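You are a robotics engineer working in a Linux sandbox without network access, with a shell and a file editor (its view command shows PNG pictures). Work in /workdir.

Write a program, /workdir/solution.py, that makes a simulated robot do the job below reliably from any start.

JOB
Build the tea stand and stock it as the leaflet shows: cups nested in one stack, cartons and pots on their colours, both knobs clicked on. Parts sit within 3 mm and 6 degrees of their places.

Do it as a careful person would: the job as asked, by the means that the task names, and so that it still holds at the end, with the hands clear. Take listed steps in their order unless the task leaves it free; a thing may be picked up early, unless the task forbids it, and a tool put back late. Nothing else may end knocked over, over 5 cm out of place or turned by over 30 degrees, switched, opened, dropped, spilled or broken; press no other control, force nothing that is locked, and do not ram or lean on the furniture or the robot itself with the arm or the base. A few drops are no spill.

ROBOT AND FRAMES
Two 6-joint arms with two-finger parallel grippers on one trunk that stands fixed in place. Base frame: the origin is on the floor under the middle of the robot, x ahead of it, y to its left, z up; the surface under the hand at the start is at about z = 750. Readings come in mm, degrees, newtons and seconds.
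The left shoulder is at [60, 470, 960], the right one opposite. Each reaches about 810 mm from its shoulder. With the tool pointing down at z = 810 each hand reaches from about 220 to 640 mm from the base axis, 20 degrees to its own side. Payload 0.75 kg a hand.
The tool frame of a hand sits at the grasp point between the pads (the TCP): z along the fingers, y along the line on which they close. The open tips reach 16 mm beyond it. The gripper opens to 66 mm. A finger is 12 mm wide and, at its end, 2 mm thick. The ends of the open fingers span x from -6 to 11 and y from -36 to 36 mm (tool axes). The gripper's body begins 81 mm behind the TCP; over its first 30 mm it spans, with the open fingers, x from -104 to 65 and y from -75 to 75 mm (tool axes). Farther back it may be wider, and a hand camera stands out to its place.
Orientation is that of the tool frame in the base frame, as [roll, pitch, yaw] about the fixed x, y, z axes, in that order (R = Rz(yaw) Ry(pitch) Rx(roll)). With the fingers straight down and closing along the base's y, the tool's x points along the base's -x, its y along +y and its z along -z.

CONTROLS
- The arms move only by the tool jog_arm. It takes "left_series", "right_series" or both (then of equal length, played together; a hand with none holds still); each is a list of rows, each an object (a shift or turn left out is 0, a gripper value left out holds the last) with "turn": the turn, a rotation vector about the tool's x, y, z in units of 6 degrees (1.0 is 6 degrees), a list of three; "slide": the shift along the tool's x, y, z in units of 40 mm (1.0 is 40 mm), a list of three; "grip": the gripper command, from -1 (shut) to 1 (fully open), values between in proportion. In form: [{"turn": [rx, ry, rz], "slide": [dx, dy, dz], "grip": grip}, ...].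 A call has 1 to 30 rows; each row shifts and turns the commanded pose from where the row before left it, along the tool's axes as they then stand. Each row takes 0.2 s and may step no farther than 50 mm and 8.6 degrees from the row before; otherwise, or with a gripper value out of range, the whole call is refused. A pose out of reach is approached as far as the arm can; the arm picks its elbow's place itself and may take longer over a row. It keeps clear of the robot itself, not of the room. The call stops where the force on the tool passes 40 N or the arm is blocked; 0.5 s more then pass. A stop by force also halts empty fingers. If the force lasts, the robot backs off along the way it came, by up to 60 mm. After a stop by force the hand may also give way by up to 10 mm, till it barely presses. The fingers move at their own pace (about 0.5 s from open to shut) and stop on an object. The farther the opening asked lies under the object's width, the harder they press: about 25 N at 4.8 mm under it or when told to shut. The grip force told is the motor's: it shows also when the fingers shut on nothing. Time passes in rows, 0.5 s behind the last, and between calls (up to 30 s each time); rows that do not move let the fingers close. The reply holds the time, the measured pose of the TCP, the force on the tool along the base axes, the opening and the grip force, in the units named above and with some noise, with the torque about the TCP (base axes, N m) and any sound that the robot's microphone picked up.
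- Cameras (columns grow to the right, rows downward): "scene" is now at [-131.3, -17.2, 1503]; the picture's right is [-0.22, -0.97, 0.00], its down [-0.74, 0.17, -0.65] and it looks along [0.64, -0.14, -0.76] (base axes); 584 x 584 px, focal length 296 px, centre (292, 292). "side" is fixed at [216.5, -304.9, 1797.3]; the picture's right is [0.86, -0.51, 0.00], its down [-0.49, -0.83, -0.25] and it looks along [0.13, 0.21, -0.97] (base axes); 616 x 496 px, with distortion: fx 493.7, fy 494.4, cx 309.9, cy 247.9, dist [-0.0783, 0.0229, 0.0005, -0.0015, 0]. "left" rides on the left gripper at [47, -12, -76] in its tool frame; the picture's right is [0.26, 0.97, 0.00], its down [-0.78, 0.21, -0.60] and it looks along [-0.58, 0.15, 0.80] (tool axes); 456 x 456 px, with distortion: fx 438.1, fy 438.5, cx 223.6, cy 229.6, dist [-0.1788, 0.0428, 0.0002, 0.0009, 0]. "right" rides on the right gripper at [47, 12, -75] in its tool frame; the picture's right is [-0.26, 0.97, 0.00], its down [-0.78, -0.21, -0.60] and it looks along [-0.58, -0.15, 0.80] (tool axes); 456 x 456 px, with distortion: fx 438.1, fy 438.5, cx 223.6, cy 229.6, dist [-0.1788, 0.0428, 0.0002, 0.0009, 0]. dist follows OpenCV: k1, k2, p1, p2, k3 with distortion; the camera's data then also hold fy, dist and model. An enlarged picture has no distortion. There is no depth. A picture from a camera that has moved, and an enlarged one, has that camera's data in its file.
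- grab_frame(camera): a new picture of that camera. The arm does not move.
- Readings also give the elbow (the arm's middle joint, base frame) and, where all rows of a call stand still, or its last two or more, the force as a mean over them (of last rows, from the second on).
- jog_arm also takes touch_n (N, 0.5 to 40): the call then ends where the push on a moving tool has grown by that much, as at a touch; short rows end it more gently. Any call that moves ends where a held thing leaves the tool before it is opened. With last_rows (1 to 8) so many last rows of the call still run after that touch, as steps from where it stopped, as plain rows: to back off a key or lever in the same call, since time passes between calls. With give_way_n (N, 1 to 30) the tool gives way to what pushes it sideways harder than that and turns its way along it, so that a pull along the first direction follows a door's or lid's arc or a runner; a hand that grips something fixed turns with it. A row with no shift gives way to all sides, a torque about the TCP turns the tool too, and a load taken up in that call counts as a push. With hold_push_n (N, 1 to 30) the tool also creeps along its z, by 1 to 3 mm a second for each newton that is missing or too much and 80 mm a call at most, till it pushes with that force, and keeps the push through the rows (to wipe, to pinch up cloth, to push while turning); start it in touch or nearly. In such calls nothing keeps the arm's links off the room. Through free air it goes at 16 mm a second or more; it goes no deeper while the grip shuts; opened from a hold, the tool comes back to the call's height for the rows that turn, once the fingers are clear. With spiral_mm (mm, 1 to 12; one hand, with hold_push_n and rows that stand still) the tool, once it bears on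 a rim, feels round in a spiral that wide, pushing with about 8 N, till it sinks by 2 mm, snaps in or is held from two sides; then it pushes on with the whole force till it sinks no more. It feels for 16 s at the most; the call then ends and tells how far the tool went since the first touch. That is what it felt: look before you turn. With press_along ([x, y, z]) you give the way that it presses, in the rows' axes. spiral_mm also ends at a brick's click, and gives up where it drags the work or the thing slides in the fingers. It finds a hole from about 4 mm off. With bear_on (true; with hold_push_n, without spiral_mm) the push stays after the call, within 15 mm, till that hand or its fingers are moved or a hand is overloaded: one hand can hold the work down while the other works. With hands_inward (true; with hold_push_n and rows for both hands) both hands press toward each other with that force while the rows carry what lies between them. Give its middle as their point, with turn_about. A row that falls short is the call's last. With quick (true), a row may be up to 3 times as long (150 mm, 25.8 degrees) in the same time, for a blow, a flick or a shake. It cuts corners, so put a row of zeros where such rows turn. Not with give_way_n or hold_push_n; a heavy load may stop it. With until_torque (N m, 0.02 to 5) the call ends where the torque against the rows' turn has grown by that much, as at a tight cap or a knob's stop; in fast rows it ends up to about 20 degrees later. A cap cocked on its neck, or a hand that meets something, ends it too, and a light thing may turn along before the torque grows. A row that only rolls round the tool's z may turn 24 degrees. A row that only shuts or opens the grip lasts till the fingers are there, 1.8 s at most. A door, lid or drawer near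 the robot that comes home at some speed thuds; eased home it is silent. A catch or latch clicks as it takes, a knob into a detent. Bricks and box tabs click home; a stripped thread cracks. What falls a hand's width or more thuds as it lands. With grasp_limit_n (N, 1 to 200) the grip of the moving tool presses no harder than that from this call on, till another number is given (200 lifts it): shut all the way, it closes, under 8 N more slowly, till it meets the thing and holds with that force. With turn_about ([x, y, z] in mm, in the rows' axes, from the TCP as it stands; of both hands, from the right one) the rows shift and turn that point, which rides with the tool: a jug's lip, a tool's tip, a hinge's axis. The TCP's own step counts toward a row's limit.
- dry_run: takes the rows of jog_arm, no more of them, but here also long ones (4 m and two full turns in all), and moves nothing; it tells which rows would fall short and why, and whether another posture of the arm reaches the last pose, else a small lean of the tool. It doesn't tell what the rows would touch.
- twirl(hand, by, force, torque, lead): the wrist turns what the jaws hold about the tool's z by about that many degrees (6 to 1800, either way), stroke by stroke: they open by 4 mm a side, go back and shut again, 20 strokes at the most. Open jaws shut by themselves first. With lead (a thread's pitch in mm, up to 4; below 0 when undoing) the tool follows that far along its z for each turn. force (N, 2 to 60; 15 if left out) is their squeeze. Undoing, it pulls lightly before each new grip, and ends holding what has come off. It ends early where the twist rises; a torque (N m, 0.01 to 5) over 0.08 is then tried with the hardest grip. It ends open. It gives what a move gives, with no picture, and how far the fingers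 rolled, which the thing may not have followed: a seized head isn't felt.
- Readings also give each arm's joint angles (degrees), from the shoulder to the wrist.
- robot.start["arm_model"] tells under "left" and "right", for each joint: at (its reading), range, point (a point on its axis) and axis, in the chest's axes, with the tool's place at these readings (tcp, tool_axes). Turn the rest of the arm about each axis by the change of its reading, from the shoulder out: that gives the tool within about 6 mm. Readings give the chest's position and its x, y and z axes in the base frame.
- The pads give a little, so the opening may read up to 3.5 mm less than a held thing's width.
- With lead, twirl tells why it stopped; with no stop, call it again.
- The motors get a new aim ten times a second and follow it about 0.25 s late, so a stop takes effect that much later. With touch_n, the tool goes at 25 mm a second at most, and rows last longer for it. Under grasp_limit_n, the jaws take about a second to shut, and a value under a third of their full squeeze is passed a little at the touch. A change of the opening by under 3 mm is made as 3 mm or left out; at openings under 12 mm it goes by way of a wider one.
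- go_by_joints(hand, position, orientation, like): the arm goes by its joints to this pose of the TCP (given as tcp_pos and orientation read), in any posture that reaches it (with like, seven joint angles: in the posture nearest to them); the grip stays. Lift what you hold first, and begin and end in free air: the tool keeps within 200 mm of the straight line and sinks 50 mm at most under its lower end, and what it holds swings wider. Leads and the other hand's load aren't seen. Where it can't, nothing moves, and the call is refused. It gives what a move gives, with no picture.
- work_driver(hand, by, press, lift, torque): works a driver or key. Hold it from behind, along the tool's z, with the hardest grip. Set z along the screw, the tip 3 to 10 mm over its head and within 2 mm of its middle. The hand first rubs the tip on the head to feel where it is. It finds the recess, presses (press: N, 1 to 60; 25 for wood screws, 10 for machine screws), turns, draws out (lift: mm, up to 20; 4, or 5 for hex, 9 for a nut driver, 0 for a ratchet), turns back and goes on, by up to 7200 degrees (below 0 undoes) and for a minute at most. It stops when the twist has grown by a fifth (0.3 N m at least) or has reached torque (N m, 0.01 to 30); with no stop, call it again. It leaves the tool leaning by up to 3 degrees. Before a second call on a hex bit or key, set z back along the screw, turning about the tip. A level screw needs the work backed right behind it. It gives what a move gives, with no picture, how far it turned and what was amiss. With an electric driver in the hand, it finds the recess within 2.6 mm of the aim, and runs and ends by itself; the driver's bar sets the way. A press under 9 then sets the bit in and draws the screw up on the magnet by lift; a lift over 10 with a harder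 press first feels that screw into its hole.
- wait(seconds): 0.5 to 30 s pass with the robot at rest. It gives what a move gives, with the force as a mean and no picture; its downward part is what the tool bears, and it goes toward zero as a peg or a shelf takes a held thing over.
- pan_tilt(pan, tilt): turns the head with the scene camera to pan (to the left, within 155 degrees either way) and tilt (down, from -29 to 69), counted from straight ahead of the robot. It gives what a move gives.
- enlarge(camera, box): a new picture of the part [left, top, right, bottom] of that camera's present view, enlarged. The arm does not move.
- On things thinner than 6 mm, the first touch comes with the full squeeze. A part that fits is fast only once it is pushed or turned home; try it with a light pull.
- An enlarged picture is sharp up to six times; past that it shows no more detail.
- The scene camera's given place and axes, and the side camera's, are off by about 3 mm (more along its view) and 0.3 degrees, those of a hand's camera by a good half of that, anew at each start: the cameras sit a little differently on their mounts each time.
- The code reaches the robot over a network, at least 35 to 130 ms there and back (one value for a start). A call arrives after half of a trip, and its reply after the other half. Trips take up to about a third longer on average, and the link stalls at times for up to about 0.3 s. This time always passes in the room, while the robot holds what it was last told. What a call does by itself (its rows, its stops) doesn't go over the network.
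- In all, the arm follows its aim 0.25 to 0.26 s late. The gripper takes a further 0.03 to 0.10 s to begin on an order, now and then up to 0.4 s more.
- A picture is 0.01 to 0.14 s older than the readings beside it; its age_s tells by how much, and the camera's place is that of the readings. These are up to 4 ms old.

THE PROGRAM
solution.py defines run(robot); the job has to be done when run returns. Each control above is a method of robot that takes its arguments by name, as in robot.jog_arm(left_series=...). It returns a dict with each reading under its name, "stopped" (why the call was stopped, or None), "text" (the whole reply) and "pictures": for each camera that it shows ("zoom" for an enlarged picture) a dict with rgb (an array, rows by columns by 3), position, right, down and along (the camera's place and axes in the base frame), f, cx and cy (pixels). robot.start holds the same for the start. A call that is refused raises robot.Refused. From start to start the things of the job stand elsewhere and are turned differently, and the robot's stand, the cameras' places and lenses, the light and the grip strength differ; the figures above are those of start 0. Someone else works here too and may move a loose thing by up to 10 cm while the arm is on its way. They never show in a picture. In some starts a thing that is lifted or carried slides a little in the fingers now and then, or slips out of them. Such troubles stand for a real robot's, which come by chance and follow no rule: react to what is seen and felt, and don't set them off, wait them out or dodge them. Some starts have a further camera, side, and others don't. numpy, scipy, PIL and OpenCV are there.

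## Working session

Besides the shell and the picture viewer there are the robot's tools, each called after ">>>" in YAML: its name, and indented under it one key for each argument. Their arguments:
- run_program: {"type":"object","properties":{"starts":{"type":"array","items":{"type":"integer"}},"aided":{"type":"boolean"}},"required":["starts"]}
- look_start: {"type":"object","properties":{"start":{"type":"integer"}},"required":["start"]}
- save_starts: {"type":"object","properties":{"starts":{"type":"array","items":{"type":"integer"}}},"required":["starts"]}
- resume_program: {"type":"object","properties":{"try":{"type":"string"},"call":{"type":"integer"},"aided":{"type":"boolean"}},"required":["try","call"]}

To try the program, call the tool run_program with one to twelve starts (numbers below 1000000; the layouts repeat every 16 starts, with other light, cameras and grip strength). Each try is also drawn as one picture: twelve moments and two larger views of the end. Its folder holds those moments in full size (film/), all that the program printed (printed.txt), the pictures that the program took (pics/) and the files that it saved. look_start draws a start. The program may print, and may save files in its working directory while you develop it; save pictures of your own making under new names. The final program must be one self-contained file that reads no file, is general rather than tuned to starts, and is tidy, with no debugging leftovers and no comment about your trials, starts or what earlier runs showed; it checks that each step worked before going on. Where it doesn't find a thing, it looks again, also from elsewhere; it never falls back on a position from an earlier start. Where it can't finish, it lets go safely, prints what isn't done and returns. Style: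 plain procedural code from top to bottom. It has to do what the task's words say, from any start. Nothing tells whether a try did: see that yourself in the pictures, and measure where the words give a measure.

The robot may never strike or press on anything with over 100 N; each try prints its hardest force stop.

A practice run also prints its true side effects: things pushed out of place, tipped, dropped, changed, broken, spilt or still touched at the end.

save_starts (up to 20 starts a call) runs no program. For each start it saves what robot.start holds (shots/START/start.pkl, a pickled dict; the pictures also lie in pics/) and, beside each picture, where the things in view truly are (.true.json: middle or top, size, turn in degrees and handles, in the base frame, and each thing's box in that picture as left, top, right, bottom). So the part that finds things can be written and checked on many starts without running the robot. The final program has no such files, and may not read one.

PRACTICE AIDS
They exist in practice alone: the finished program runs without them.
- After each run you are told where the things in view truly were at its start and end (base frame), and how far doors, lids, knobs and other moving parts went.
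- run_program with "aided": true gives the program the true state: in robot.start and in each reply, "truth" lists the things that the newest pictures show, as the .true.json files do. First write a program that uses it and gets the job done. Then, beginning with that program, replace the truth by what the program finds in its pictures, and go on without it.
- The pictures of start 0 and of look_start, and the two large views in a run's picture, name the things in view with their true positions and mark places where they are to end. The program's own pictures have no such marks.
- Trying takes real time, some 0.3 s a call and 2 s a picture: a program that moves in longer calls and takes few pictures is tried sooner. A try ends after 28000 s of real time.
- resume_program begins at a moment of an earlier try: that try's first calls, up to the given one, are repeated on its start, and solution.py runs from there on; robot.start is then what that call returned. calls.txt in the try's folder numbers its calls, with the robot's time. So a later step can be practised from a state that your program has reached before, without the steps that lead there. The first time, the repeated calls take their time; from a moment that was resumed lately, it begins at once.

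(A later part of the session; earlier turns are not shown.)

```bash
cd /workdir && cat src/30_vision.py src/40_arm.py
```

```text
# ---------------------------------------------------------------- cameras

def project(picture, X):
    """Pixels of points that are given in the camera's axes."""
    x, y = X[:, 0] / X[:, 2], X[:, 1] / X[:, 2]
    if "dist" in picture:
        k1, k2, p1, p2, k3 = picture["dist"]
        r2 = np.minimum(x * x + y * y, 1.5)
        gain = 1 + r2 * (k1 + r2 * (k2 + r2 * k3))
        x, y = x * gain + 2 * p1 * x * y + p2 * (r2 + 2 * x * x), y * gain + p1 * (r2 + 2 * y * y) + 2 * p2 * x * y
    return np.c_[picture["f"] * x + picture["cx"], picture.get("fy", picture["f"]) * y + picture["cy"]]


def sight(picture, pixels):
    """Unit rays through pixels, in the camera's axes."""
    focal = np.array([picture["f"], picture.get("fy", picture["f"])])
    rays = np.c_[(pixels - (picture["cx"], picture["cy"])) / focal, np.ones(len(pixels))]
    for _ in range(6 if "dist" in picture else 0):
        rays[:, :2] += (pixels - project(picture, rays)) / focal
    return unit(rays)


def stated_pose(picture):
    return pose(picture["position"], nearest_rotation([picture["right"], picture["down"], picture["along"]]))


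def in_picture(picture, pixels, border=0):
    height, width = picture["rgb"].shape[:2]
    return np.all((pixels > border) & (pixels < (width - border, height - border)), axis=-1)


def read_pixels(image, pixels):
    where = np.ascontiguousarray(pixels - 0.5, np.float32)
    return cv2.remap(image, where, None, cv2.INTER_LINEAR, borderMode=cv2.BORDER_REPLICATE)


# ---------------------------------------------------------------- what is believed about poses
# A frame is a dict with a pose "T", given in the frame that it rides "on" or in the world. All estimated frames
# share one covariance, in which each has a slot of six numbers. A thing is a frame with a "shape".

def frame(T, on=None, sigmas=None, **more):
    f = dict(T=np.array(T, float), on=on, slot=None, **more)
    if sigmas is not None:
        size = len(STATE["covariance"])
        STATE["covariance"] = np.pad(STATE["covariance"], (0, 6))
        f.update(slot=np.arange(size, size + 6), gear=np.eye(6), total=np.zeros(6))
        FRAMES.append(f)
        loosen(f, sigmas)
    return f


def loosen(f, sigmas, keep=1.0):
    """Adds doubt to a frame's pose, keeping the given share of its former error."""
    covariance, slot = STATE["covariance"], f["slot"]
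    covariance[slot] *= keep
    covariance[:, slot] *= keep
    covariance[slot, slot] += np.square(sigmas)


def put(f, T, on, sigmas):
    """Starts a frame anew at a pose in the world."""
    f.update(T=inverse(where(on)) @ T, on=on)
    loosen(f, sigmas, keep=0)


def where(f):
    return np.eye(4) if f is None else where(f["on"]) @ f["T"]


def carriers(f):
    """The estimated frames whose poses move this one, by their slots."""
    found = {} if f["on"] is None else carriers(f["on"])
    return found if f["slot"] is None else {**found, f["slot"][0]: f}


def nudge(change):
    for f in FRAMES:
        f["T"] = f["T"] @ step(f["gear"] @ change[f["slot"]])
        f["total"] = f["total"] + change[f["slot"]]


def remember():
    return STATE["covariance"].copy(), [dict(f) for f in FRAMES]


def restore(memory):
    STATE["covariance"] = memory[0].copy()
    for f, saved in zip(FRAMES, memory[1]):
        f.update(saved)


def motion(f, against, P):
    """How points of a frame move against another, in world axes, with the slots that matter."""
    mine, others = carriers(f), carriers(against)
    slots, columns = [], []
    for key in sorted(set(mine) ^ set(others)):
        carrier, sign = (mine[key], 1) if key in mine else (others[key], -1)
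        F = where(carrier)
        spin = np.radians(np.cross(F[:3, :3].T[None], (P - F[:3, 3])[:, None])).transpose(0, 2, 1)
        columns.append(sign * np.concatenate([np.broadcast_to(F[:3, :3], spin.shape), spin], axis=2) @ carrier["gear"])
        slots.append(carrier["slot"])
    return np.concatenate(columns, axis=2), np.concatenate(slots)


def doubt_of(thing, against):
    """The standard error of a thing's corners against another frame."""
    J, slots = motion(thing, against, apply(where(thing), [thing["shape"]["low"], thing["shape"]["high"]]))
    return np.sqrt(np.einsum("nij,jk,nik->", J, STATE["covariance"][np.ix_(slots, slots)], J) / 2)


# ---------------------------------------------------------------- fitting shapes to the edges in pictures
# A view is a picture with the "frame" of its camera and the bodies of the "robot" at that time.
# A group holds the edge points of one thing in one view.

def outline_points(body, eye):
    """Edge points of a body, with the lines along which its round faces turn away from the eye."""
    points, tangents, edges = [body["points"]], [body["tangents"]], [body["edges"]]
    for solid in body["solids"]:
        if solid["cone"] and solid["colour"] is not None:
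            x, y, radius, slope = solid["cone"]
            z = np.arange(-solid["offsets"][0] + 1, solid["offsets"][1] - 0.9, EDGE_STEP)
            cosine = (radius + slope * eye[2]) / max(np.hypot(eye[0] - x, eye[1] - y), 1e-6)
            for side in (-1, 1) if abs(cosine) < 0.95 and len(z) else ():
                a = np.arctan2(eye[1] - y, eye[0] - x) + side * np.arccos(cosine)
                points.append(np.c_[x + (radius + slope * z) * np.cos(a), y + (radius + slope * z) * np.sin(a), z])
                tangents.append(np.tile(unit([slope * np.cos(a), slope * np.sin(a), 1]), (len(z), 1)))
                edges.append(np.full(len(z), ROUND_EDGE + len(edges)))
    return np.vstack(points), np.vstack(tangents), np.concatenate(edges)


def known_things():
    return [t for t in THINGS.values() if t["known"]]


def expected_edges(view, things, spacing=5.0):
    """For each thing, the edge points that this view should show, and the change of colour across each."""
    C, bodies = where(view["frame"]), known_things() + view["robot"]
    found = []
    for thing in things:
        M = inverse(C) @ where(thing)
        eye = inverse(M)[:3, 3]
        points, tangents, edges = outline_points(thing["shape"], eye)
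        X = apply(M, points)
        X[:, 2] = np.maximum(X[:, 2], 1e-3)
        pixels = project(view, X)
        along = project(view, X + 0.1 * tangents @ M[:3, :3].T) - pixels
        pitch = norm(along, axis=1) * 10 * EDGE_STEP
        run = np.floor(np.cumsum(np.minimum(pitch / spacing, 1)))
        keep = in_picture(view, pixels, 5) & (X[:, 2] > 15) & (np.diff(run, prepend=0) > 0)
        keep &= pitch > 0.25 * EDGE_STEP * view["f"] / X[:, 2]
        if keep.any():
            found.append(dict(view=view, thing=thing, points=points[keep], edges=edges[keep], pixels=pixels[keep],
                              across=unit(along[keep])[:, ::-1] * (1, -1), range=norm(X[keep], axis=1),
                              endwise=unit(np.cross(tangents, points - eye)[keep])[:, 0] ** 2))
    if not found:
        return []
    pixels, across, reach, edges = (np.concatenate([g[key] for g in found]) for key in ("pixels", "across", "range", "edges"))
    aside = np.maximum(0.4, 0.15 * view["f"] / reach)[:, None] * across
    probes = np.vstack([pixels + k * aside + k * (2.2 * across if abs(k) > 1 else 0) / 2 for k in (-1, 1, -2, 2)])
    depth, owner, colour = cast([(b["shape"], where(b)) for b in bodies], C[:3, 3], sight(view, probes) @ C[:3, :3].T)
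    depth, owner, colour = depth.reshape(4, -1), owner.reshape(4, -1), colour.reshape(4, -1, 3)
    index = np.concatenate([np.full(len(g["points"]), [b is g["thing"] for b in bodies].index(True)) for g in found])
    slack = 1.0 + 3 * norm(aside, axis=1) * reach / view["f"]
    slack = np.where(edges >= ROUND_EDGE, slack + 6, slack)
    real = ((owner[:2] == index) & (abs(depth[:2] - reach) < slack)).any(0) & (depth[:2] > reach - slack - 5).all(0)
    change = colour[1] - colour[0]
    with np.errstate(invalid="ignore"):
        size = norm(change, axis=1)
        real &= (size > 0.25) & (norm(colour[2] - colour[0], axis=1) + norm(colour[3] - colour[1], axis=1) < 0.6 * size)
    start = 0
    for group in found:
        part = slice(start, start + len(group["points"]))
        start = part.stop
        group["change"] = change[part] - SHADE * change[part].mean(1, keepdims=True)
        for key in ("points", "edges", "pixels", "across", "range", "endwise", "change"):
            group[key] = group[key][real[part]]
    return [g for g in found if len(g["points"])]


def locate(group):
    """Sets the pixels of a group's points, and returns how they move with the numbers in its slots."""
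    view = group["view"]
    C = where(view["frame"])
    P = apply(where(group["thing"]), group["points"])
    X = (P - C[:3, 3]) @ C[:3, :3]
    group["pixels"] = project(view, X)
    slope = np.stack([project(view, X + 0.01 * axis) - group["pixels"] for axis in C[:3, :3]], axis=2) * 100
    J, group["slots"] = motion(group["thing"], view["frame"], P)
    return slope @ J


def side_by_side(groups, blocks):
    """One matrix of the groups' blocks, with a column for each slot that any of them has."""
    slots = np.unique(np.concatenate([g["slots"] for g in groups]))
    rows = [np.zeros(block.shape[:-1] + slots.shape) for block in blocks]
    for row, group, block in zip(rows, groups, blocks):
        row[..., np.searchsorted(slots, group["slots"])] = block
    return np.concatenate(rows), slots


def edge_strength(group, pixels, reach, width=1.0):
    """The picture's change of colour of the expected kind, at whole steps of width pixels across each edge point."""
    view, across = group["view"], group["across"]
    if width not in view.setdefault("smooth", {}):
        view["smooth"][width] = cv2.GaussianBlur(view["rgb"].astype(np.float32), (0, 0), 0.7 * width)
    line = pixels[:, None] + width * np.arange(-reach - 1, reach + 2)[None, :, None] * across[:, None]
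    along = (across[:, ::-1] * (1, -1))[:, None]
    profile = sum(read_pixels(view["smooth"][width], line + k * along) for k in (-1.5, 0, 1.5)) / 3
    weights = unit(group["change"]) / (profile.mean(1) + DARK)
    return np.einsum("nsc,nc->ns", profile[:, 2:] - profile[:, :-2], weights) / 2


def find_edges(group, pixels, reach, doubt):
    """For each edge point, how far across it the picture's edge lies, and how clear that edge is (0 to 1)."""
    strength = edge_strength(group, pixels, reach + 1)
    middle, offsets = strength[:, 1:-1], np.arange(-reach, reach + 1)
    peak = (middle >= strength[:, :-2]) & (middle > strength[:, 2:])
    clear = np.clip(middle / (0.03 + 0.08 * norm(group["change"], axis=1))[:, None], 0, 1.5) * peak
    best = (clear * np.exp(-0.5 * (offsets / doubt) ** 2)).argmax(1)
    rows = np.arange(len(best))
    before, at, after = (strength[rows, best + k] for k in range(3))
    fine = np.clip((before - after) / np.minimum(2 * (before - 2 * at + after), -1e-9), -0.5, 0.5)
    return offsets[best] + fine, np.clip((clear[rows, best] - 0.3) / 0.6, 0, 1)


def refine(groups, prior, drift, schedule):
    """Robust least squares on the edges. The drift is the change since the prior. Returns the new covariance."""
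    for doubt in schedule:
        blocks, weights, scales = [], [], []
        for group in groups:
            blocks.append(np.einsum("ni,nij->nj", group["across"], locate(group)))
            miss, clear = find_edges(group, group["pixels"], int(2 * doubt + 1), doubt)
            blur = np.hypot(0.3, group["thing"]["play"] * group["view"]["f"] / group["range"])
            crowd = np.bincount(group["edges"])[group["edges"]]
            group.update(miss=miss, good=(clear > 0.3) & (abs(miss) < 0.5 + 2 * blur))
            weights.append(clear / blur ** 2 / (1 + crowd / 5))
            scales.append(np.hypot(0.5 * doubt, blur))
        J, slots = side_by_side(groups, blocks)
        miss, weight, scale = (np.concatenate(a) for a in ([g["miss"] for g in groups], weights, scales))
        stiffness = np.linalg.inv(prior[np.ix_(slots, slots)])
        change = np.zeros(len(slots))
        for _ in range(4):
            w = weight / (1 + ((miss - J @ change) / scale) ** 2) ** 2
            H = (J.T * w) @ J + stiffness
            change = np.linalg.solve(H, J.T @ (w * miss) - stiffness @ drift[slots])
        gain = prior[:, slots] @ stiffness
        total = gain @ (drift[slots] + change)
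        nudge(total - drift)
        drift[:] = total
    covariance = prior - gain @ (prior[slots] - np.linalg.solve(H, gain.T))
    return (covariance + covariance.T) / 2


def search(groups, covariance, drift, rounds=4, count=480):
    """Moves the frames to where the edges agree best, among poses drawn from the covariance, if these differ much."""
    some = slice(None, None, max(1, sum(len(g["points"]) for g in groups) // 260))
    J, slots = side_by_side(groups, [locate(g)[some] for g in groups])
    root = np.linalg.cholesky(covariance[np.ix_(slots, slots)] + 1e-9 * np.eye(len(slots)))
    J = J @ root
    sizes, axes = np.linalg.eigh(np.einsum("nij,nik->jk", J, J) / len(J))
    sizes, axes = np.sqrt(np.maximum(sizes[-6:], 1e-9)), axes[:, -6:]
    if norm(sizes) < 1.5:
        return False
    J = np.split(J @ axes, np.cumsum([len(g["points"][some]) for g in groups])[:-1])
    random = np.random.default_rng(0)
    leaders, jitter = np.zeros((1, 6)), np.ones(6)
    for width in np.geomspace(np.clip(norm(sizes) / 4, 1.5, 7), 1.2, rounds):
        trials = np.repeat(leaders, count // len(leaders), axis=0)
        trials = np.vstack([leaders, trials + random.normal(size=trials.shape) * jitter])
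        score = -0.004 * sum(len(slope) for slope in J) * (trials ** 2).sum(1)
        for group, slope in zip(groups, J):
            moved = group["pixels"][some] + np.einsum("nij,hj->hni", slope, trials)
            gradient = read_pixels(gradients(group["view"], width), moved)
            wanted = (group["across"][some, :, None] * unit(group["change"][some])[:, None]).reshape(-1, 6)
            wanted = wanted / (0.08 + 0.15 * norm(group["change"][some], axis=1, keepdims=True))
            score += np.tanh(np.einsum("hnc,nc->hn", gradient, wanted.astype(np.float32))).sum(1)
        leaders = trials[np.argsort(-score)[:8]]
        jitter = np.minimum(0.6, 0.6 * width / sizes)
    change = covariance[:, slots] @ np.linalg.solve(root.T, axes @ leaders[0])
    nudge(change)
    drift += change
    return True


def gradients(view, width):
    width = round(width * 2) / 2
    if width not in view.setdefault("gradients", {}):
        smooth = cv2.GaussianBlur(np.log(view["rgb"].astype(np.float32) + DARK), (0, 0), width)
        view["gradients"][width] = np.dstack([cv2.Sobel(smooth, -1, *d, scale=width / 8) for d in ((1, 0), (0, 1))])
    return view["gradients"][width]


def fit(views, things):
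    """Corrects all frames so that the things' edges lie on the pictures' edges. Well known things come first."""
    prior = covariance = STATE["covariance"]
    drift = np.zeros(len(prior))
    groups = [g for view in views for g in expected_edges(view, things)]
    steady = [t for t in things if t is THINGS["tray"] or t["slot"] is not None and doubt_of(t, THINGS["tray"]) < 2.5]
    stages = [[g for g in groups if g["view"] is view and any(g["thing"] is t for t in steady)] for view in views]
    stages += [[g for g in groups if g["thing"] is thing] for thing in things if not any(thing is t for t in steady)]
    done = []
    for stage in stages:
        done += stage
        if stage and (search(stage, covariance, drift) or len(done) == len(stage)):
            covariance = refine(done, prior, drift, (2.5, 1.5))
    groups = [g for view in views for g in expected_edges(view, things)]
    if groups:
        STATE["covariance"] = refine(groups, prior, drift, (2.0, 1.3, 1.0, 0.8))
    return groups


def agreement(groups, thing=None, view=None):
    """The share of expected edge points that were found, and their number.

    A thing's share is low too where only its long edges are found, and none that fix it along its length."""
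    groups = [g for g in groups if (thing is None or g["thing"] is thing) and (view is None or g["view"] is view)]
    good, endwise = (np.concatenate([g[key] for g in groups] + [[]]) for key in ("good", "endwise"))
    share = good.sum() / max(len(good), 1)
    return (min(share, (2 * endwise @ good + 3) / (endwise.sum() + 3)) if thing else share), int(good.sum())


# ---------------------------------------------------------------- the arms' build
# Joint angles here: heading, lean of the upper arm, bend of the elbow, forearm roll, wrist bend, tool roll.
# The readings are off by what the frames stand, flange (the joints' zeros), tool and camera come to hold.

def set_up_arm(start, hand):
    model = start["arm_model"][hand]
    chest = pose(start["chest position"], nearest_rotation(start["chest axes"]))
    shoulder, elbow, wrist = np.array(model["point"])[[1, 3, 5]]
    tool = chest @ pose(model["tcp"], nearest_rotation(model["tool_axes"]))
    arm = dict(name=hand, side=1 if hand == "left" else -1, shoulder=pose(apply(chest, shoulder)), aim=tool, reading=tool,
               lengths=(norm(elbow - shoulder), norm(wrist - elbow), norm(model["tcp"] - wrist)), held=None, resting=False,
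               drag=DRAG, level=0.0, mount=inverse(tool) @ stated_pose(start["pictures"][hand]))
    arm["stand"] = frame(arm["shoulder"], None, (5, 5, 2, 0.4, 0.4, 0.2))
    arm["flange"] = frame(np.eye(4), arm["stand"], (0.8, 0.8, 0.6, 2.2, 2.2, 2.2))
    arm["tool"] = frame(np.eye(4), arm["flange"], TOOL_PLAY)
    arm["camera"] = frame(arm["mount"], arm["tool"], (2.7, 2.7, 2.7, 0.2, 0.2, 0.2))
    arm["grip"] = frame(np.eye(4), arm["tool"], np.ones(6))
    arm["fingers"] = [frame(np.eye(4), arm["tool"], shape=s, play=0.05) for s in FINGER_SHAPES]
    arm["palm"] = frame(np.eye(4), arm["tool"], shape=palm_shape(arm["side"]))
    arm["limbs"] = [frame(np.eye(4), arm["stand"], shape=s) for s in (UPPER_ARM, FOREARM)]
    ARMS[hand] = arm


def other(arm):
    return ARMS["right" if arm["name"] == "left" else "left"]


def links(arm, q):
    """Poses of upper arm, forearm, wrist housing, wrist and tool about the shoulder; each has its z along the link."""
    upper_length, fore_length, hand_length = arm["lengths"]
    upper = pose(rotation=turn((0, 0, q[0])) @ turn((0, q[1], 0)))
    fore = upper @ pose((0, 0, upper_length), turn((0, q[2], 0)))
    housing = fore @ pose((0, 0, fore_length), turn((0, 0, q[3])))
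    wrist = housing @ pose(rotation=turn((0, q[4], 0)))
    return upper, fore, housing, wrist, wrist @ pose((0, 0, hand_length), turn((0, 0, q[5])))


def solve_joints(arm, T):
    """Joint angles, elbow up, that put the tool at poses about the shoulder, or as near as the stretched arm gets."""
    upper, fore, hand = arm["lengths"]
    x, y, z = np.moveaxis(T[..., :3, 3] - hand * T[..., :3, 2], -1, 0)
    reach, heading = np.sqrt(x * x + y * y + z * z), np.arctan2(y, x)
    bend = np.arccos(np.clip((reach ** 2 - upper ** 2 - fore ** 2) / (2 * upper * fore), -1, 1))
    lean = np.arccos(z / reach) - np.arctan2(fore * np.sin(bend), upper + fore * np.cos(bend))
    along = np.stack([np.sin(lean + bend) * np.cos(heading), np.sin(lean + bend) * np.sin(heading), np.cos(lean + bend)], -1)
    level = np.stack([-np.sin(heading), np.cos(heading), 0 * heading], -1)
    R = np.stack([np.cross(level, along), level, along], -2) @ T[..., :3, :3]
    wrist = np.arctan2(R[..., 1, 2], R[..., 0, 2]), np.arccos(np.clip(R[..., 2, 2], -1, 1)), np.arctan2(R[..., 2, 1], -R[..., 2, 0])
    return np.degrees(np.stack([heading, lean, bend, *wrist], -1))


def joints_for(arm, T):
    return solve_joints(arm, inverse(arm["stand"]["T"]) @ T)


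def tool_at(arm, q):
    return arm["stand"]["T"] @ links(arm, q)[-1]


def strain(arm, q):
    """How awkward postures are; infinite beyond the joints' ranges."""
    reading = q - arm["flange"]["total"]
    room = np.minimum(reading - LOW_JOINTS, HIGH_JOINTS - reading)
    return np.where(room.min(-1) < 0, np.inf, (1 - np.minimum(room / 16, 1)) ** 2 @ (1, 1, 3, 1, 2, 1))


def note_reading(arm, reading):
    """Moves the frames of an arm to a new reading of its tool's pose."""
    moved = difference(arm["reading"], reading)
    keep = np.exp(-norm(moved[:3]) / 250 - norm(moved[3:]) / 50 - 0.005)
    arm["tool"]["T"] = step(keep * difference(np.eye(4), arm["tool"]["T"]))
    loosen(arm["tool"], TOOL_PLAY * np.sqrt(1 - keep ** 2), keep)
    arm["reading"] = reading
    arm["q"] = solve_joints(arm, inverse(arm["shoulder"]) @ reading) + arm["flange"]["total"]
    upper, _, housing, _, tool = links(arm, arm["q"])
    gear = [100 * difference(tool, links(arm, arm["q"] + 0.01 * joint)[-1]) for joint in np.eye(6)]
    arm["flange"].update(T=tool, gear=np.transpose(gear))
    arm["limbs"][0]["T"], arm["limbs"][1]["T"] = upper, housing


def note_reply(reply):
    STATE["reply"] = reply
    for line in reply["text"].lower().splitlines():
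        if line.strip().startswith("heard"):
            STATE["snaps"] += line.count("snap") + line.count("click") - line.count("pop")
    for hand, arm in ARMS.items():
        roll, pitch, yaw = reply[hand + "_orientation"]
        note_reading(arm, pose(reply[hand + "_tcp_pos"], turn((0, 0, yaw)) @ turn((0, pitch, 0)) @ turn((roll, 0, 0))))
        arm["opening"], arm["force"] = reply[hand + "_gripper_width"], reply[hand + "_contact_force"][2]
        for finger, side in zip(arm["fingers"], (1, -1)):
            finger["T"] = pose((0, side * arm["opening"] / 2, 0))


def bodies_of(arm):
    return arm["fingers"] + [arm["palm"]] + arm["limbs"]


# ---------------------------------------------------------------- moving

def push(arm):
    """By how many newtons the tool bears on something; about as many millimetres of its aim make that push."""
    return arm["force"] - arm["drag"]


def slack(arm):
    """How far the tool is above its aim: SLACK_DOWN when it has come down freely, and less while friction holds it."""
    return arm["reading"][2, 3] - arm["aim"][2, 3] - arm["level"]


def jog(arm, aims, stride=30.0, **options):
    """Leads the commanded pose through the aims. Returns why it was stopped, or None."""
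    rows, height = [], arm["reading"][2, 3]
    for A, B in zip([arm["aim"]] + aims, aims):
        shift, spin = B[:3, 3] - A[:3, 3], difference(A, B)[3:]
        count = max(1, int(np.ceil(max(norm(shift), 4.5 * norm(spin)) / stride)))
        for i in range(count):
            axes = A[:3, :3] @ turn(spin * i / count)
            rows.append({"slide": (shift @ axes / count / 40).tolist(), "turn": (spin / count / 6).tolist()})
    arm["aim"] = aims[-1]
    for first in range(0, len(rows), 30):
        reply = STATE["robot"].jog_arm(**{arm["name"] + "_series": rows[first:first + 30]}, **options)
        note_reply(reply)
        if reply["stopped"]:
            arm["aim"] = arm["reading"]
            return reply["stopped"]
    if arm["reading"][2, 3] < height - 4 and -1.2 < push(arm) < 2.5:
        arm["level"] += 0.5 * (slack(arm) - SLACK_DOWN)
        arm["drag"] += 0.04 * push(arm)
    return None


def aim_for(arm, q):
    return arm["shoulder"] @ links(arm, q - arm["flange"]["total"])[-1]


def turn_joints(arm, by, stride=14.0):
    """Moves the aim by as much as turns the joints by these angles."""
    q = solve_joints(arm, inverse(arm["shoulder"]) @ arm["aim"])
    return jog(arm, [arm["shoulder"] @ links(arm, q + by)[-1]], stride)


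def joints_toward(arm, goal):
    return joints_for(arm, goal) - joints_for(arm, where(arm["tool"]))


def set_opening(arm, opening, **options):
    rows = [{"grip": float(np.clip(opening / 33 - 1, -1, 1))}]
    note_reply(STATE["robot"].jog_arm(**{arm["name"] + "_series": rows}, **options))
```

```bash
cd /workdir && cat src/45_path.py src/50_look.py
```

```text
# ---------------------------------------------------------------- room to move
# A relief holds the height of all that stands on the table, once for each margin by which that is widened.

def relief(without=None):
    heights = np.full(RELIEF_CELLS, TABLE_Z, np.float32)
    for thing in known_things():
        if thing is without or any(thing is arm["held"] for arm in ARMS.values()):
            continue
        T = where(thing)
        for solid in thing["shape"]["solids"]:
            corners = apply(T, solid["corners"])
            cells = (corners[:, :2] - RELIEF_CORNER) / RELIEF_PITCH
            low, high = (np.clip(np.round(c), 0, RELIEF_CELLS).astype(int) for c in (cells.min(0) - 1, cells.max(0) + 2))
            if (high <= low).any():
                continue
            inside = np.zeros(high - low, np.uint8)
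            cv2.fillConvexPoly(inside, cv2.convexHull(np.round(16 * (cells - low)[:, ::-1]).astype(np.int32)), 1, shift=4)
            x, y = np.ogrid[low[0]:high[0], low[1]:high[1]]
            x, y = x * RELIEF_PITCH + RELIEF_CORNER[0] - T[0, 3], y * RELIEF_PITCH + RELIEF_CORNER[1] - T[1, 3]
            top = np.full(inside.shape, corners[:, 2].max())
            for normal, offset in zip(solid["normals"] @ T[:3, :3].T, solid["offsets"]):
                if normal[2] > 0.3:
                    top = np.minimum(top, T[2, 3] + (offset - normal[0] * x - normal[1] * y) / normal[2])
            patch = heights[low[0]:high[0], low[1]:high[1]]
            np.maximum(patch, top * inside, out=patch, casting="unsafe")
    sizes = [2 * round(margin / RELIEF_PITCH) + 1 for margin in MARGINS]
    return np.dstack([cv2.dilate(heights, cv2.getStructuringElement(cv2.MORPH_ELLIPSE, (size, size))) for size in sizes])


def wary_relief():
    """The relief, at least as high all over as the things whose places are not known."""
    tops = [TRAY_Z + thing["shape"]["high"][2] for thing in missing_parts()]
    return np.maximum(relief(), max(tops, default=TABLE_Z))


def height_over(land, points):
    """For each margin, how far the lowest of the points is above the relief."""
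    cells = np.clip(((points[:, :2] - RELIEF_CORNER) / RELIEF_PITCH + 0.5).astype(int), 0, np.subtract(RELIEF_CELLS, 1))
    return (points[:, 2:] - land[cells[:, 0], cells[:, 1]]).min(0)


def room(land, points):
    """The gap that the points keep to all things, here and on the way straight up, as far as the largest margin."""
    return np.minimum(height_over(land, points), MARGINS).max()


def finger_points(opening):
    return np.vstack([skin(body) + (0, side * opening / 2, 0) for body, side in zip(FINGER_SHAPES, (1, -1))])


def arm_points(arm, q):
    """Points of the palm and the forearm in a posture."""
    _, _, housing, _, tool = (arm["stand"]["T"] @ link for link in links(arm, q))
    return np.vstack([apply(tool, skin(arm["palm"]["shape"], 7)), apply(housing, skin(FOREARM, 14))])


def carried_points(arm):
    """Points of the fingers and of what they hold, in the tool's axes."""
    held = arm["held"]
    load = [apply(inverse(where(arm["tool"])) @ where(held), skin(held["shape"]))] if held else []
    return np.vstack([finger_points(arm["opening"])] + load)


def raised(arm, q, height):
    """The posture with the tool that much higher, and drawn toward the shoulder if it would be out of reach."""
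    T = shifted(links(arm, q)[-1], height * UP)
    upper, fore, hand = arm["lengths"]
    wrist = T[:3, 3] - hand * T[:3, 2]
    reach_squared = upper ** 2 + fore ** 2 + 2 * upper * fore * np.cos(np.radians(min(q[2], LOW_JOINTS[2] + 6)))
    T[:2, 3] -= wrist[:2] * max(0, 1 - np.sqrt(max(reach_squared - wrist[2] ** 2, 1)) / norm(wrist[:2]))
    return solve_joints(arm, T)


def postures_between(a, b):
    count = int(np.ceil(max(abs(b - a) @ (0.5, 0.5, 0.3, 0.2, 0.2, 0.15), 1)))
    return list(np.linspace(a, b, count + 1)[1:])


def route(arm, goal, land):
    """Three legs of postures, up, across and down, that lead to the goal with the most room."""
    carried, start, found = carried_points(arm), arm["q"], []
    wanted = SAFE_HEIGHT + (10 + 0.3 * abs(apply(arm["grasp"]["T"], PAD)[0]) if arm["held"] else 0)
    for height, extra in itertools.product((0, 30, 60, 100, 150, 200), (0, 80)):
        level = max(tool_at(arm, q)[2, 3] for q in (start, goal)) + height
        first, last = (raised(arm, q, min(level - tool_at(arm, q)[2, 3], 2 * height)) for q in (start, goal))
        first, last = (q if np.isfinite(strain(arm, q)) else end for q, end in ((first, start), (last, goal)))
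        middle = raised(arm, (first + last) / 2, extra)
        if not np.isfinite(strain(arm, middle)):
            middle = (first + last) / 2
        legs = [postures_between(start, first), postures_between(first, middle) + postures_between(middle, last),
                postures_between(last, goal)]
        gaps = [[height_over(land, np.vstack([arm_points(arm, q), apply(tool_at(arm, q), carried)])) for q in leg[::2]]
                for leg in legs]
        lack = max(wanted - min(gap[-1] for gap in gaps[1]), 0) + 10 * max(-min(gap[0] for gap in gaps[0] + gaps[2]), 0)
        found.append((lack, legs))
        if lack == 0:
            break
    return min(found, key=lambda item: item[0])[1]


def travel(arm, goal):
    """Takes the tool over all things to a true pose. Returns whether it got there."""
    q, land = joints_for(arm, goal), wary_relief()
    for _ in range(3):
        for leg in route(arm, q, land):
            aims = [shifted(aim_for(arm, posture), SAG * UP) for posture in leg]
            if norm(difference(arm["aim"], aims[-1])) > 4 and jog(arm, aims[(len(aims) - 1) % 3::3], 36):
                break
        miss = difference(where(arm["tool"]), goal)
        if norm(miss[:3]) < 25 and norm(miss[3:]) < 6:
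            return True
        arm["aim"] = shifted(arm["reading"], SAG * UP)
    return False


def viewpoint(arm, eye, target):
    """An easy pose of the tool that has its camera at or near the eye, looking at the target."""
    land, found = wary_relief(), []
    homeward = unit((arm["stand"]["T"][:3, 3] - eye) * (1, 1, 0))
    for pull, roll in itertools.product(range(0, 250, 40), range(0, 360, 15)):
        position = eye + pull * homeward
        T = tool_pose(position, target - position, (0.1, 1, 0)) @ flat(0, 0, 0, roll) @ inverse(arm["camera"]["T"])
        q = joints_for(arm, T)
        found.append((strain(arm, q) + pull / 100 + (q[3] / 150) ** 2 + (q[5] / 150) ** 2, T, q))
    for cost, T, q in sorted(found, key=lambda item: item[0]):
        points = np.vstack([arm_points(arm, q), apply(T, carried_points(arm))])
        if np.isfinite(cost) and height_over(land, points)[-1] > SAFE_HEIGHT:
            return T
    return None


# ---------------------------------------------------------------- looking

def take(camera, points=None):
    """A view of a camera: the whole picture, or enlarged so that it just shows the given points."""
    eye, wide = (STATE["scene"] if camera == "scene" else ARMS[camera]["camera"]), STATE["wide"][camera]
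    size = np.array(wide["rgb"].shape[1::-1])
    if points is not None:
        X = apply(inverse(where(eye)), points)
        pixels = project(wide, X[X[:, 2] > 20])
    if points is None or not len(pixels) or np.ptp(pixels, axis=0).max() > 0.8 * size.min():
        reply = STATE["robot"].grab_frame(camera=camera)
    else:
        half = max(np.ptp(pixels, axis=0).max() / 2, size.min() / 11.5)
        middle = np.clip((pixels.min(0) + pixels.max(0)) / 2, half, size - half)
        box = np.r_[np.ceil(middle - half), np.floor(middle + half)].astype(int).tolist()
        reply = STATE["robot"].enlarge(camera=camera, box=box)
    picture = reply["pictures"].get("zoom") or reply["pictures"][camera]
    if "left_tcp_pos" in reply:
        note_reply(reply)
    if camera == "scene":
        eye["on"]["T"] = stated_pose(picture)
    return dict(picture, frame=eye, camera=camera, robot=[body for arm in ARMS.values() for body in bodies_of(arm)])


def frozen(view):
    """A view that stays of use after the robot has moved on."""
    tray = THINGS["tray"]
    return dict(view, frame=frame(inverse(where(tray)) @ where(view["frame"]), tray),
                robot=[frame(where(body), shape=body["shape"]) for body in view["robot"]])


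def around(T, x, y, z):
    """The corners of a box in the axes of a pose."""
    return apply(T, list(itertools.product(x, y, z)))


def observe(views, things=None):
    """Fits the known things and the arms to views taken together, unless the fit turns out a bad one."""
    things = known_things() if things is None else things
    for thing in things:
        loosen(thing, (0.08, 0.08, 0.03, 0.02, 0.02, 0.03))
    fingers = [finger for view in views if view["camera"] in ARMS and "dist" in view for finger in ARMS[view["camera"]]["fingers"]]
    memory = remember()
    groups = fit(views, things + fingers)
    judged = [g for g in groups if g["thing"]["slot"] is not None]
    bad = [view for view in views if agreement(judged, view=view)[0] < 0.35]
    if bad:
        restore(memory)
        rest = [view for view in views if not any(view is b for b in bad)]
        return observe(rest, things) if rest else []
    return groups


def observe_anew(views, thing, f, guesses, sigmas):
    """Observes, and if the thing's edges agree poorly, tries other poses of the frame that carries it.

    Returns the share of its edges that are found in the end. A fit that finds few of them is not kept."""
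    before, found = remember(), []
    share, count = agreement(observe(views), thing)
    if share > 0.6:
        return share
    after = remember()
    for T in guesses:
        restore(before)
        f["T"] = T
        loosen(f, sigmas)
        found.append((agreement(fit(views, [thing]), thing)[1], f["T"]))
    most, T = max(found, key=lambda item: item[0])
    restore(after)
    if most > 1.4 * count + 10:
        restore(before)
        f["T"] = T
        loosen(f, np.minimum(sigmas, 1))
        share = agreement(observe(views), thing)[0]
    if share < SEEN:
        restore(before)
        observe(views, [t for t in known_things() if t is not thing])
    return share


def surroundings(thing, T, margin=25):
    low, high = thing["shape"]["low"] - margin, thing["shape"]["high"] + margin
    return around(T, *zip(low, high))


def find_base():
    """Looks at the base, and seeks it all round its last place if it is not there. The parts on it go along."""
    base = THINGS["base"]
    cameras = ["scene"] + [hand for hand, arm in ARMS.items() if arm["resting"]]
    views = [take(camera, surroundings(base, where(base), 70)) for camera in cameras]
    guesses = [base["T"] @ flat(x, y, 0) for x, y in itertools.product(range(-90, 91, 30), repeat=2) if np.hypot(x, y) < 110]
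    observe_anew(views, base, base, guesses, (12, 12, 0, 0, 0, 5))


def base_in_doubt(views):
    """Whether the views miss many of the base's edges where they should show them."""
    memory = remember()
    groups = fit(views, [THINGS["base"]])
    restore(memory)
    return sum(len(g["good"]) for g in groups) > 40 and agreement(groups)[0] < 0.6


def absent(groups, thing):
    """Whether the groups should show a thing clearly, and do not."""
    return sum(len(g["good"]) for g in groups if g["thing"] is thing) > 40 and agreement(groups, thing)[0] < 0.25


def forget_moved(groups):
    """Forgets the loose things that are absent from their places. Returns whether there were any."""
    moved = [t for t in known_things() if t["on"] is THINGS["tray"] and t["kind"] != "base" and absent(groups, t)]
    for thing in moved:
        thing["known"] = False
    return bool(moved)


def picture_turn(cup, views):
    """The turn about a cup's axis at which the light picture on its wall is seen, which is also on the opposite side."""
    angles, (heights, widths) = np.arange(360.0), np.transpose(CUP_PICTURE)
    outward = np.c_[np.cos(np.radians(angles)), np.sin(np.radians(angles)), 0 * angles]
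    wall = (outward * (22.5 + 0.118 * heights)[:, None, None] + heights[:, None, None] * UP).reshape(-1, 3)
    points, votes = apply(where(cup), wall), np.zeros(len(wall))
    for view in views:
        C = where(view["frame"])
        X, rays = apply(inverse(C), points), unit(points - C[:3, 3])
        depth = cast([(b["shape"], where(b)) for b in known_things() + view["robot"]], C[:3, 3], rays)[0]
        facing = -(rays @ where(cup)[:3, :3] * unit(wall * (1, 1, 0))).sum(1)
        pixels = project(view, X)
        seen = in_picture(view, pixels) & (depth > norm(X, axis=1) - 2) & (facing > 0.3)
        if seen.sum() > 100:
            light = np.log(read_pixels(view["rgb"][..., 1].astype(np.float32), pixels[None])[0] + DARK)
            votes += seen * facing ** 2 * np.tanh(4 * (light - np.percentile(light[seen], 25) - 0.55))
    offsets = abs((angles[:180, None] - angles + 90) % 180 - 90)
    return np.einsum("ra,rta->t", votes.reshape(len(heights), -1), np.tanh((widths[:, None, None] - offsets) / 3)).argmax()


# ---------------------------------------------------------------- finding things anywhere on the table

def likeness(logs, colours):
    """How well log colours fit expected ones, from 0 to 1, whatever the shading."""
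    gap = logs - colours
    shade, slack = gap.mean(-1), 0.09 + 0.35 * colours.std(-1)
    return np.exp(-0.5 * (3 * gap.var(-1) / slack ** 2 + (np.maximum(abs(shade) - 0.3, 0) / 0.3) ** 2))


def explain(view, thing=None):
    """Adds coarse cells to a view: their log colours without the cast, how far known things explain them, and their depth.

    With a thing, only the cells that show this newly found thing are renewed."""
    C, things = where(view["frame"]), known_things()
    if thing is None:
        logs = np.log(cv2.resize(view["rgb"], None, fx=1 / CELL, fy=1 / CELL, interpolation=cv2.INTER_AREA) + np.float32(DARK))
        pixels = (np.mgrid[:logs.shape[0], :logs.shape[1]][::-1].reshape(2, -1).T + 0.5) * CELL
        view["rays"] = sight(view, pixels) @ C[:3, :3].T
    depth, owner, colour = cast([(b["shape"], where(b)) for b in ([thing] if thing else things + view["robot"])], C[:3, 3], view["rays"])
    if thing is None:
        gap = logs.reshape(-1, 3) - colour
        teal = np.isfinite(gap[:, 0]) & (colour @ (-1, 0, 1) > 0.25)
        casts = [np.median(gap[part], axis=0) for part in (teal, np.isfinite(gap[:, 0]) & ~teal) if part.sum() > 100]
        view["logs"] = logs - np.float32(np.mean(casts, axis=0) if casts else 0)
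        robot = (owner >= len(things)).reshape(logs.shape[:2]).astype(np.uint8)
        view["depth"] = np.where(cv2.dilate(robot, np.ones((5, 5))), 0, depth.reshape(robot.shape)).astype(np.float32)
        explained = np.nan_to_num(likeness(view["logs"], colour.reshape(logs.shape)), nan=0.7)
        view["explained"] = cv2.dilate(explained.astype(np.float32), np.ones((2, 2)))
    else:
        nearer = depth.reshape(view["depth"].shape) < view["depth"]
        view["depth"][nearer] = depth[nearer.ravel()]
        view["explained"][nearer] = 1


def evidence(view, body):
    """For each cell, how much it speaks for an unknown thing of this shape's colours (up to 1) or against it."""
    match = np.max([likeness(view["logs"], np.log(np.multiply(c, 0.8) + DARK)) for c in body["colours"]], axis=0)
    return ((0.15 + 0.85 * match) * (1 - view["explained"]) - 0.3 * (1 - match) * view["explained"]).astype(np.float32)


def candidates(thing, views, resting, yaws, pitch=4.0):
    """Poses on the tray's plane at which a thing would fill unexplained patches of its colour, with their scores."""
    xs, ys = np.arange(-660, 660, pitch), np.arange(-260, 260, pitch)
    tray, body = where(THINGS["tray"]), thing["shape"]
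    levels = np.linspace(0, min(apply(resting, body["corners"])[:, 2].max(), body["height"]), 9)[1::2]
    reach = np.arange(-int(body["radius"] / pitch) - 4, int(body["radius"] / pitch) + 5) * pitch
    x, y, z = np.meshgrid(xs, ys, levels)
    grid = apply(tray, np.stack([x, y, z + ground(x, y)], -1).reshape(-1, 3))
    total, seen = np.zeros((2, len(ys), len(xs) * len(levels)), np.float32)
    for view in views:
        X = apply(inverse(where(view["frame"])), grid).astype(np.float32)
        X[:, 2] = np.maximum(X[:, 2], 1)
        pixels = project(view, X).reshape(len(ys), -1, 2)
        weight = (read_pixels(view["depth"], pixels / CELL) > norm(X, axis=1).reshape(seen.shape) - 8) & in_picture(view, pixels)
        total += weight * read_pixels(evidence(view, body), pixels / CELL)
        seen += weight
    layers = (total / (seen + 0.5)).reshape(len(ys), len(xs), -1)
    scores = np.zeros((len(yaws), len(ys), len(xs)))
    for (turned, yaw), (layer, z) in itertools.product(enumerate(yaws), enumerate(levels)):
        gap = distance_to(body, flat(0, 0, 0, yaw) @ resting, np.dstack(np.meshgrid(reach, reach, z)).reshape(-1, 3))
        inside, outside = gap < 1, (gap > 5) & (gap < 13)
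        for image, area, weight in ((layers[..., layer], inside, 1), (np.maximum(layers[..., layer], 0), outside, -0.7)):
            kernel = area.reshape(len(reach), -1) / max(area.sum(), 1)
            scores[turned] += weight * cv2.filter2D(image, -1, kernel) / len(levels)
    best, turned = scores.max(0), scores.argmax(0)
    found = []
    for row, column in np.argwhere((best == cv2.dilate(best, np.ones((7, 7)))) & (best > 0.08)):
        x, y = xs[column], ys[row]
        found.append((best[row, column], tray @ flat(x, y, ground(x, y), yaws[turned[row, column]]) @ resting))
    return sorted(found, key=lambda item: -item[0])


def try_pose(thing, T, sigmas, views):
    """Fits a thing from a guessed pose. Returns the share of its edges that the views then show, and their number."""
    put(thing, T, THINGS["tray"], sigmas)
    thing["known"] = True
    return agreement(fit(views, [thing]), thing)


def best_pose(thing, guesses, sigmas, views):
    """Fits a thing from the best of several guessed poses. Returns whether it is known now."""
    memory, outcomes = remember(), []
    for T in guesses:
        share, count = try_pose(thing, T, sigmas, views)
        outcomes.append((share * count, share, remember()))
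        restore(memory)
    _, share, best = max(outcomes, key=lambda outcome: outcome[0])
    restore(best if share > 0.5 else memory)
    return share > 0.5


def find_ends(rail, views):
    """Fits the loose rail from poses all along its length, as its long edges agree in any. Returns by how much it was off."""
    T = where(rail)
    best_pose(rail, [T @ pose((x, 0, 0)) for x in range(-100, 101, 10)], (5, 0.7, 0.3, 0.2, 0.2, 0.3), views)
    return abs(difference(T, where(rail))[0])


def find_again(thing, views):
    """Looks for a lost thing where it was last believed to be."""
    memory = remember()
    loosen(thing, (2, 2, 1, 1, 1, 2))
    thing["known"] = True
    share, count = agreement(fit(views, [thing]), thing)
    if share < 0.55 or count < 25:
        restore(memory)


def find(thing, views):
    """Looks in explained views for a thing that stands anywhere on the table. Returns whether it is known now."""
    thing["known"] = False
    yaws = [0] if thing["shape"]["round"] else np.arange(0, 180, 12)
    memory, best, merit = remember(), None, 0.0
    for score, T in candidates(thing, views, np.eye(4), yaws)[:4]:
        if score > merit:
            share, count = try_pose(thing, T, (5, 5, 0.5, 0.2, 0.2, 0.2 if thing["shape"]["round"] else 8), views)
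            if share > 0.45 and count > 8 and score * share > merit:
                best, merit = remember(), score * share
            restore(memory)
    if best:
        restore(best)
        for view in views:
            explain(view, thing)
    return thing["known"]


# ---------------------------------------------------------------- the first survey

def tray_in(view):
    """The pose of the tray by the outline of its colour, or None."""
    logs = np.log(cv2.GaussianBlur(view["rgb"], (0, 0), 1) + np.float32(DARK))
    teal = (logs[..., 1] - logs[..., 0] > 0.25) & (logs[..., 2] - logs[..., 0] > 0.25) & (abs(logs[..., 2] - logs[..., 1]) < 0.35)
    teal = cv2.morphologyEx(teal.astype(np.uint8), cv2.MORPH_OPEN, np.ones((2, 2)), anchor=(0, 0))
    C = where(view["frame"])
    rays = sight(view, np.argwhere(teal)[:, ::-1] + 1.5) @ C[:3, :3].T
    rays = rays[rays[:, 2] < -0.1]
    points = (C[:2, 3] + rays[:, :2] * ((TRAY_Z + 3 - C[2, 3]) / rays[:, 2:])).astype(np.float32)
    for radius in (520, 450, 420) if len(points) > 200 else ():
        centre = np.percentile(points, (3, 97), axis=0).mean(0)
        points = points[norm(points - centre, axis=1) < radius]
        middle, (width, depth), angle = cv2.minAreaRect(points)
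        if abs(max(width, depth) - 744) < 50 and abs(min(width, depth) - 320) < 50:
            return flat(*middle, TRAY_Z, (angle if width > depth else angle + 90) % 180 - 180) @ pose((0, 30, 0))
    return None


def table_views():
    """Three enlarged views of the scene camera that cover the tray and the table round it."""
    tray = where(THINGS["tray"])
    return [take("scene", around(tray, (x - 150, x + 150), (-270, 160), (0, 60))) for x in (-270, 0, 270)]


def calibrate(arm):
    """Finds how a hand's camera sits on its mount, by the fingers' edges at two openings. Returns the share of them found."""
    views = []
    for opening in (20, 46):
        set_opening(arm, opening)
        views.append(dict(take(arm["name"]), robot=[dict(finger) for finger in arm["fingers"]]))
    memory, outcomes = remember(), []
    for shift in [(0, 0, 0), *itertools.product((-3, 3), repeat=3)]:
        restore(memory)
        arm["camera"]["T"] = pose(shift) @ arm["mount"]
        prior, drift = STATE["covariance"], np.zeros(len(STATE["covariance"]))
        for schedule in ((2.5, 1.5), (2.0, 1.3, 1.0, 0.8)):
            groups = [group for view in views for group in expected_edges(view, view["robot"])]
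            if groups and len(schedule) == 2:
                search(groups, prior, drift)
            if groups:
                STATE["covariance"] = refine(groups, prior, drift, schedule)
        outcomes.append((*agreement(groups), remember()))
    share, count, best = max(outcomes, key=lambda outcome: outcome[1])
    restore(best if share > 0.6 and count > 60 else memory)
    return share if count > 60 else 0.0


def set_up_things():
    for name, kind, _ in [("tray", "tray", None), ("leaflet", "leaflet", None)] + PARTS:
        THINGS[name] = frame(np.eye(4), THINGS.get("tray"), np.ones(6), shape=SHAPES[kind],
                             kind=kind, name=name, play=EDGE_PLAY.get(kind, 0.1), known=False, done=False, snapped=False, failed=[])


def missing_parts():
    return [THINGS[name] for name, _, _ in PARTS if not THINGS[name]["known"]]


def find_leaflet():
    """Looks for the leaflet behind the tray, which from then on only counts as an obstacle."""
    tray, leaflet = where(THINGS["tray"]), THINGS["leaflet"]
    views = [take("scene", around(tray, (-340, 340), (150, 350), (0, 270)))]
    guesses = [tray @ flat(x, 195, TABLE_Z - TRAY_Z, 90) for x in range(-150, 151, 50)]
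    if best_pose(leaflet, guesses, (18, 25, 0.1, 0.03, 0.03, 6), views):
        leaflet.update(kind="easel", shape=SHAPES["easel"])


def find_kit():
    """Finds the tray, the wooden parts in their holders and the base. Returns whether it has."""
    tray, base = THINGS["tray"], THINGS["base"]
    for head in (None, (0, 50), (-25, 50), (25, 50)):
        if head:
            note_reply(STATE["robot"].pan_tilt(pan=head[0], tilt=head[1]))
        T = tray_in(take("scene"))
        if T is None:
            continue
        put(tray, T, None, (8, 8, 0.1, 0.02, 0.02, 1.2))
        tray["known"] = True
        holders = [THINGS[name] for name, _, home in PARTS if home is not None]
        for name, _, home in PARTS:
            if home is not None:
                put(THINGS[name], T @ home, tray, (0.8, 0.4, 0.1, 0.4, 0.05, 0.15))
                THINGS[name]["known"] = True
        views = table_views()
        if agreement(observe(views, holders))[0] < 0.5:
            continue
        if best_pose(base, [where(tray) @ flat(0, 0, 0, yaw) for yaw in (0, 180)], (15, 8, 0.1, 0.03, 0.03, 2.5), views):
            find_leaflet()
            return True
    return False
```

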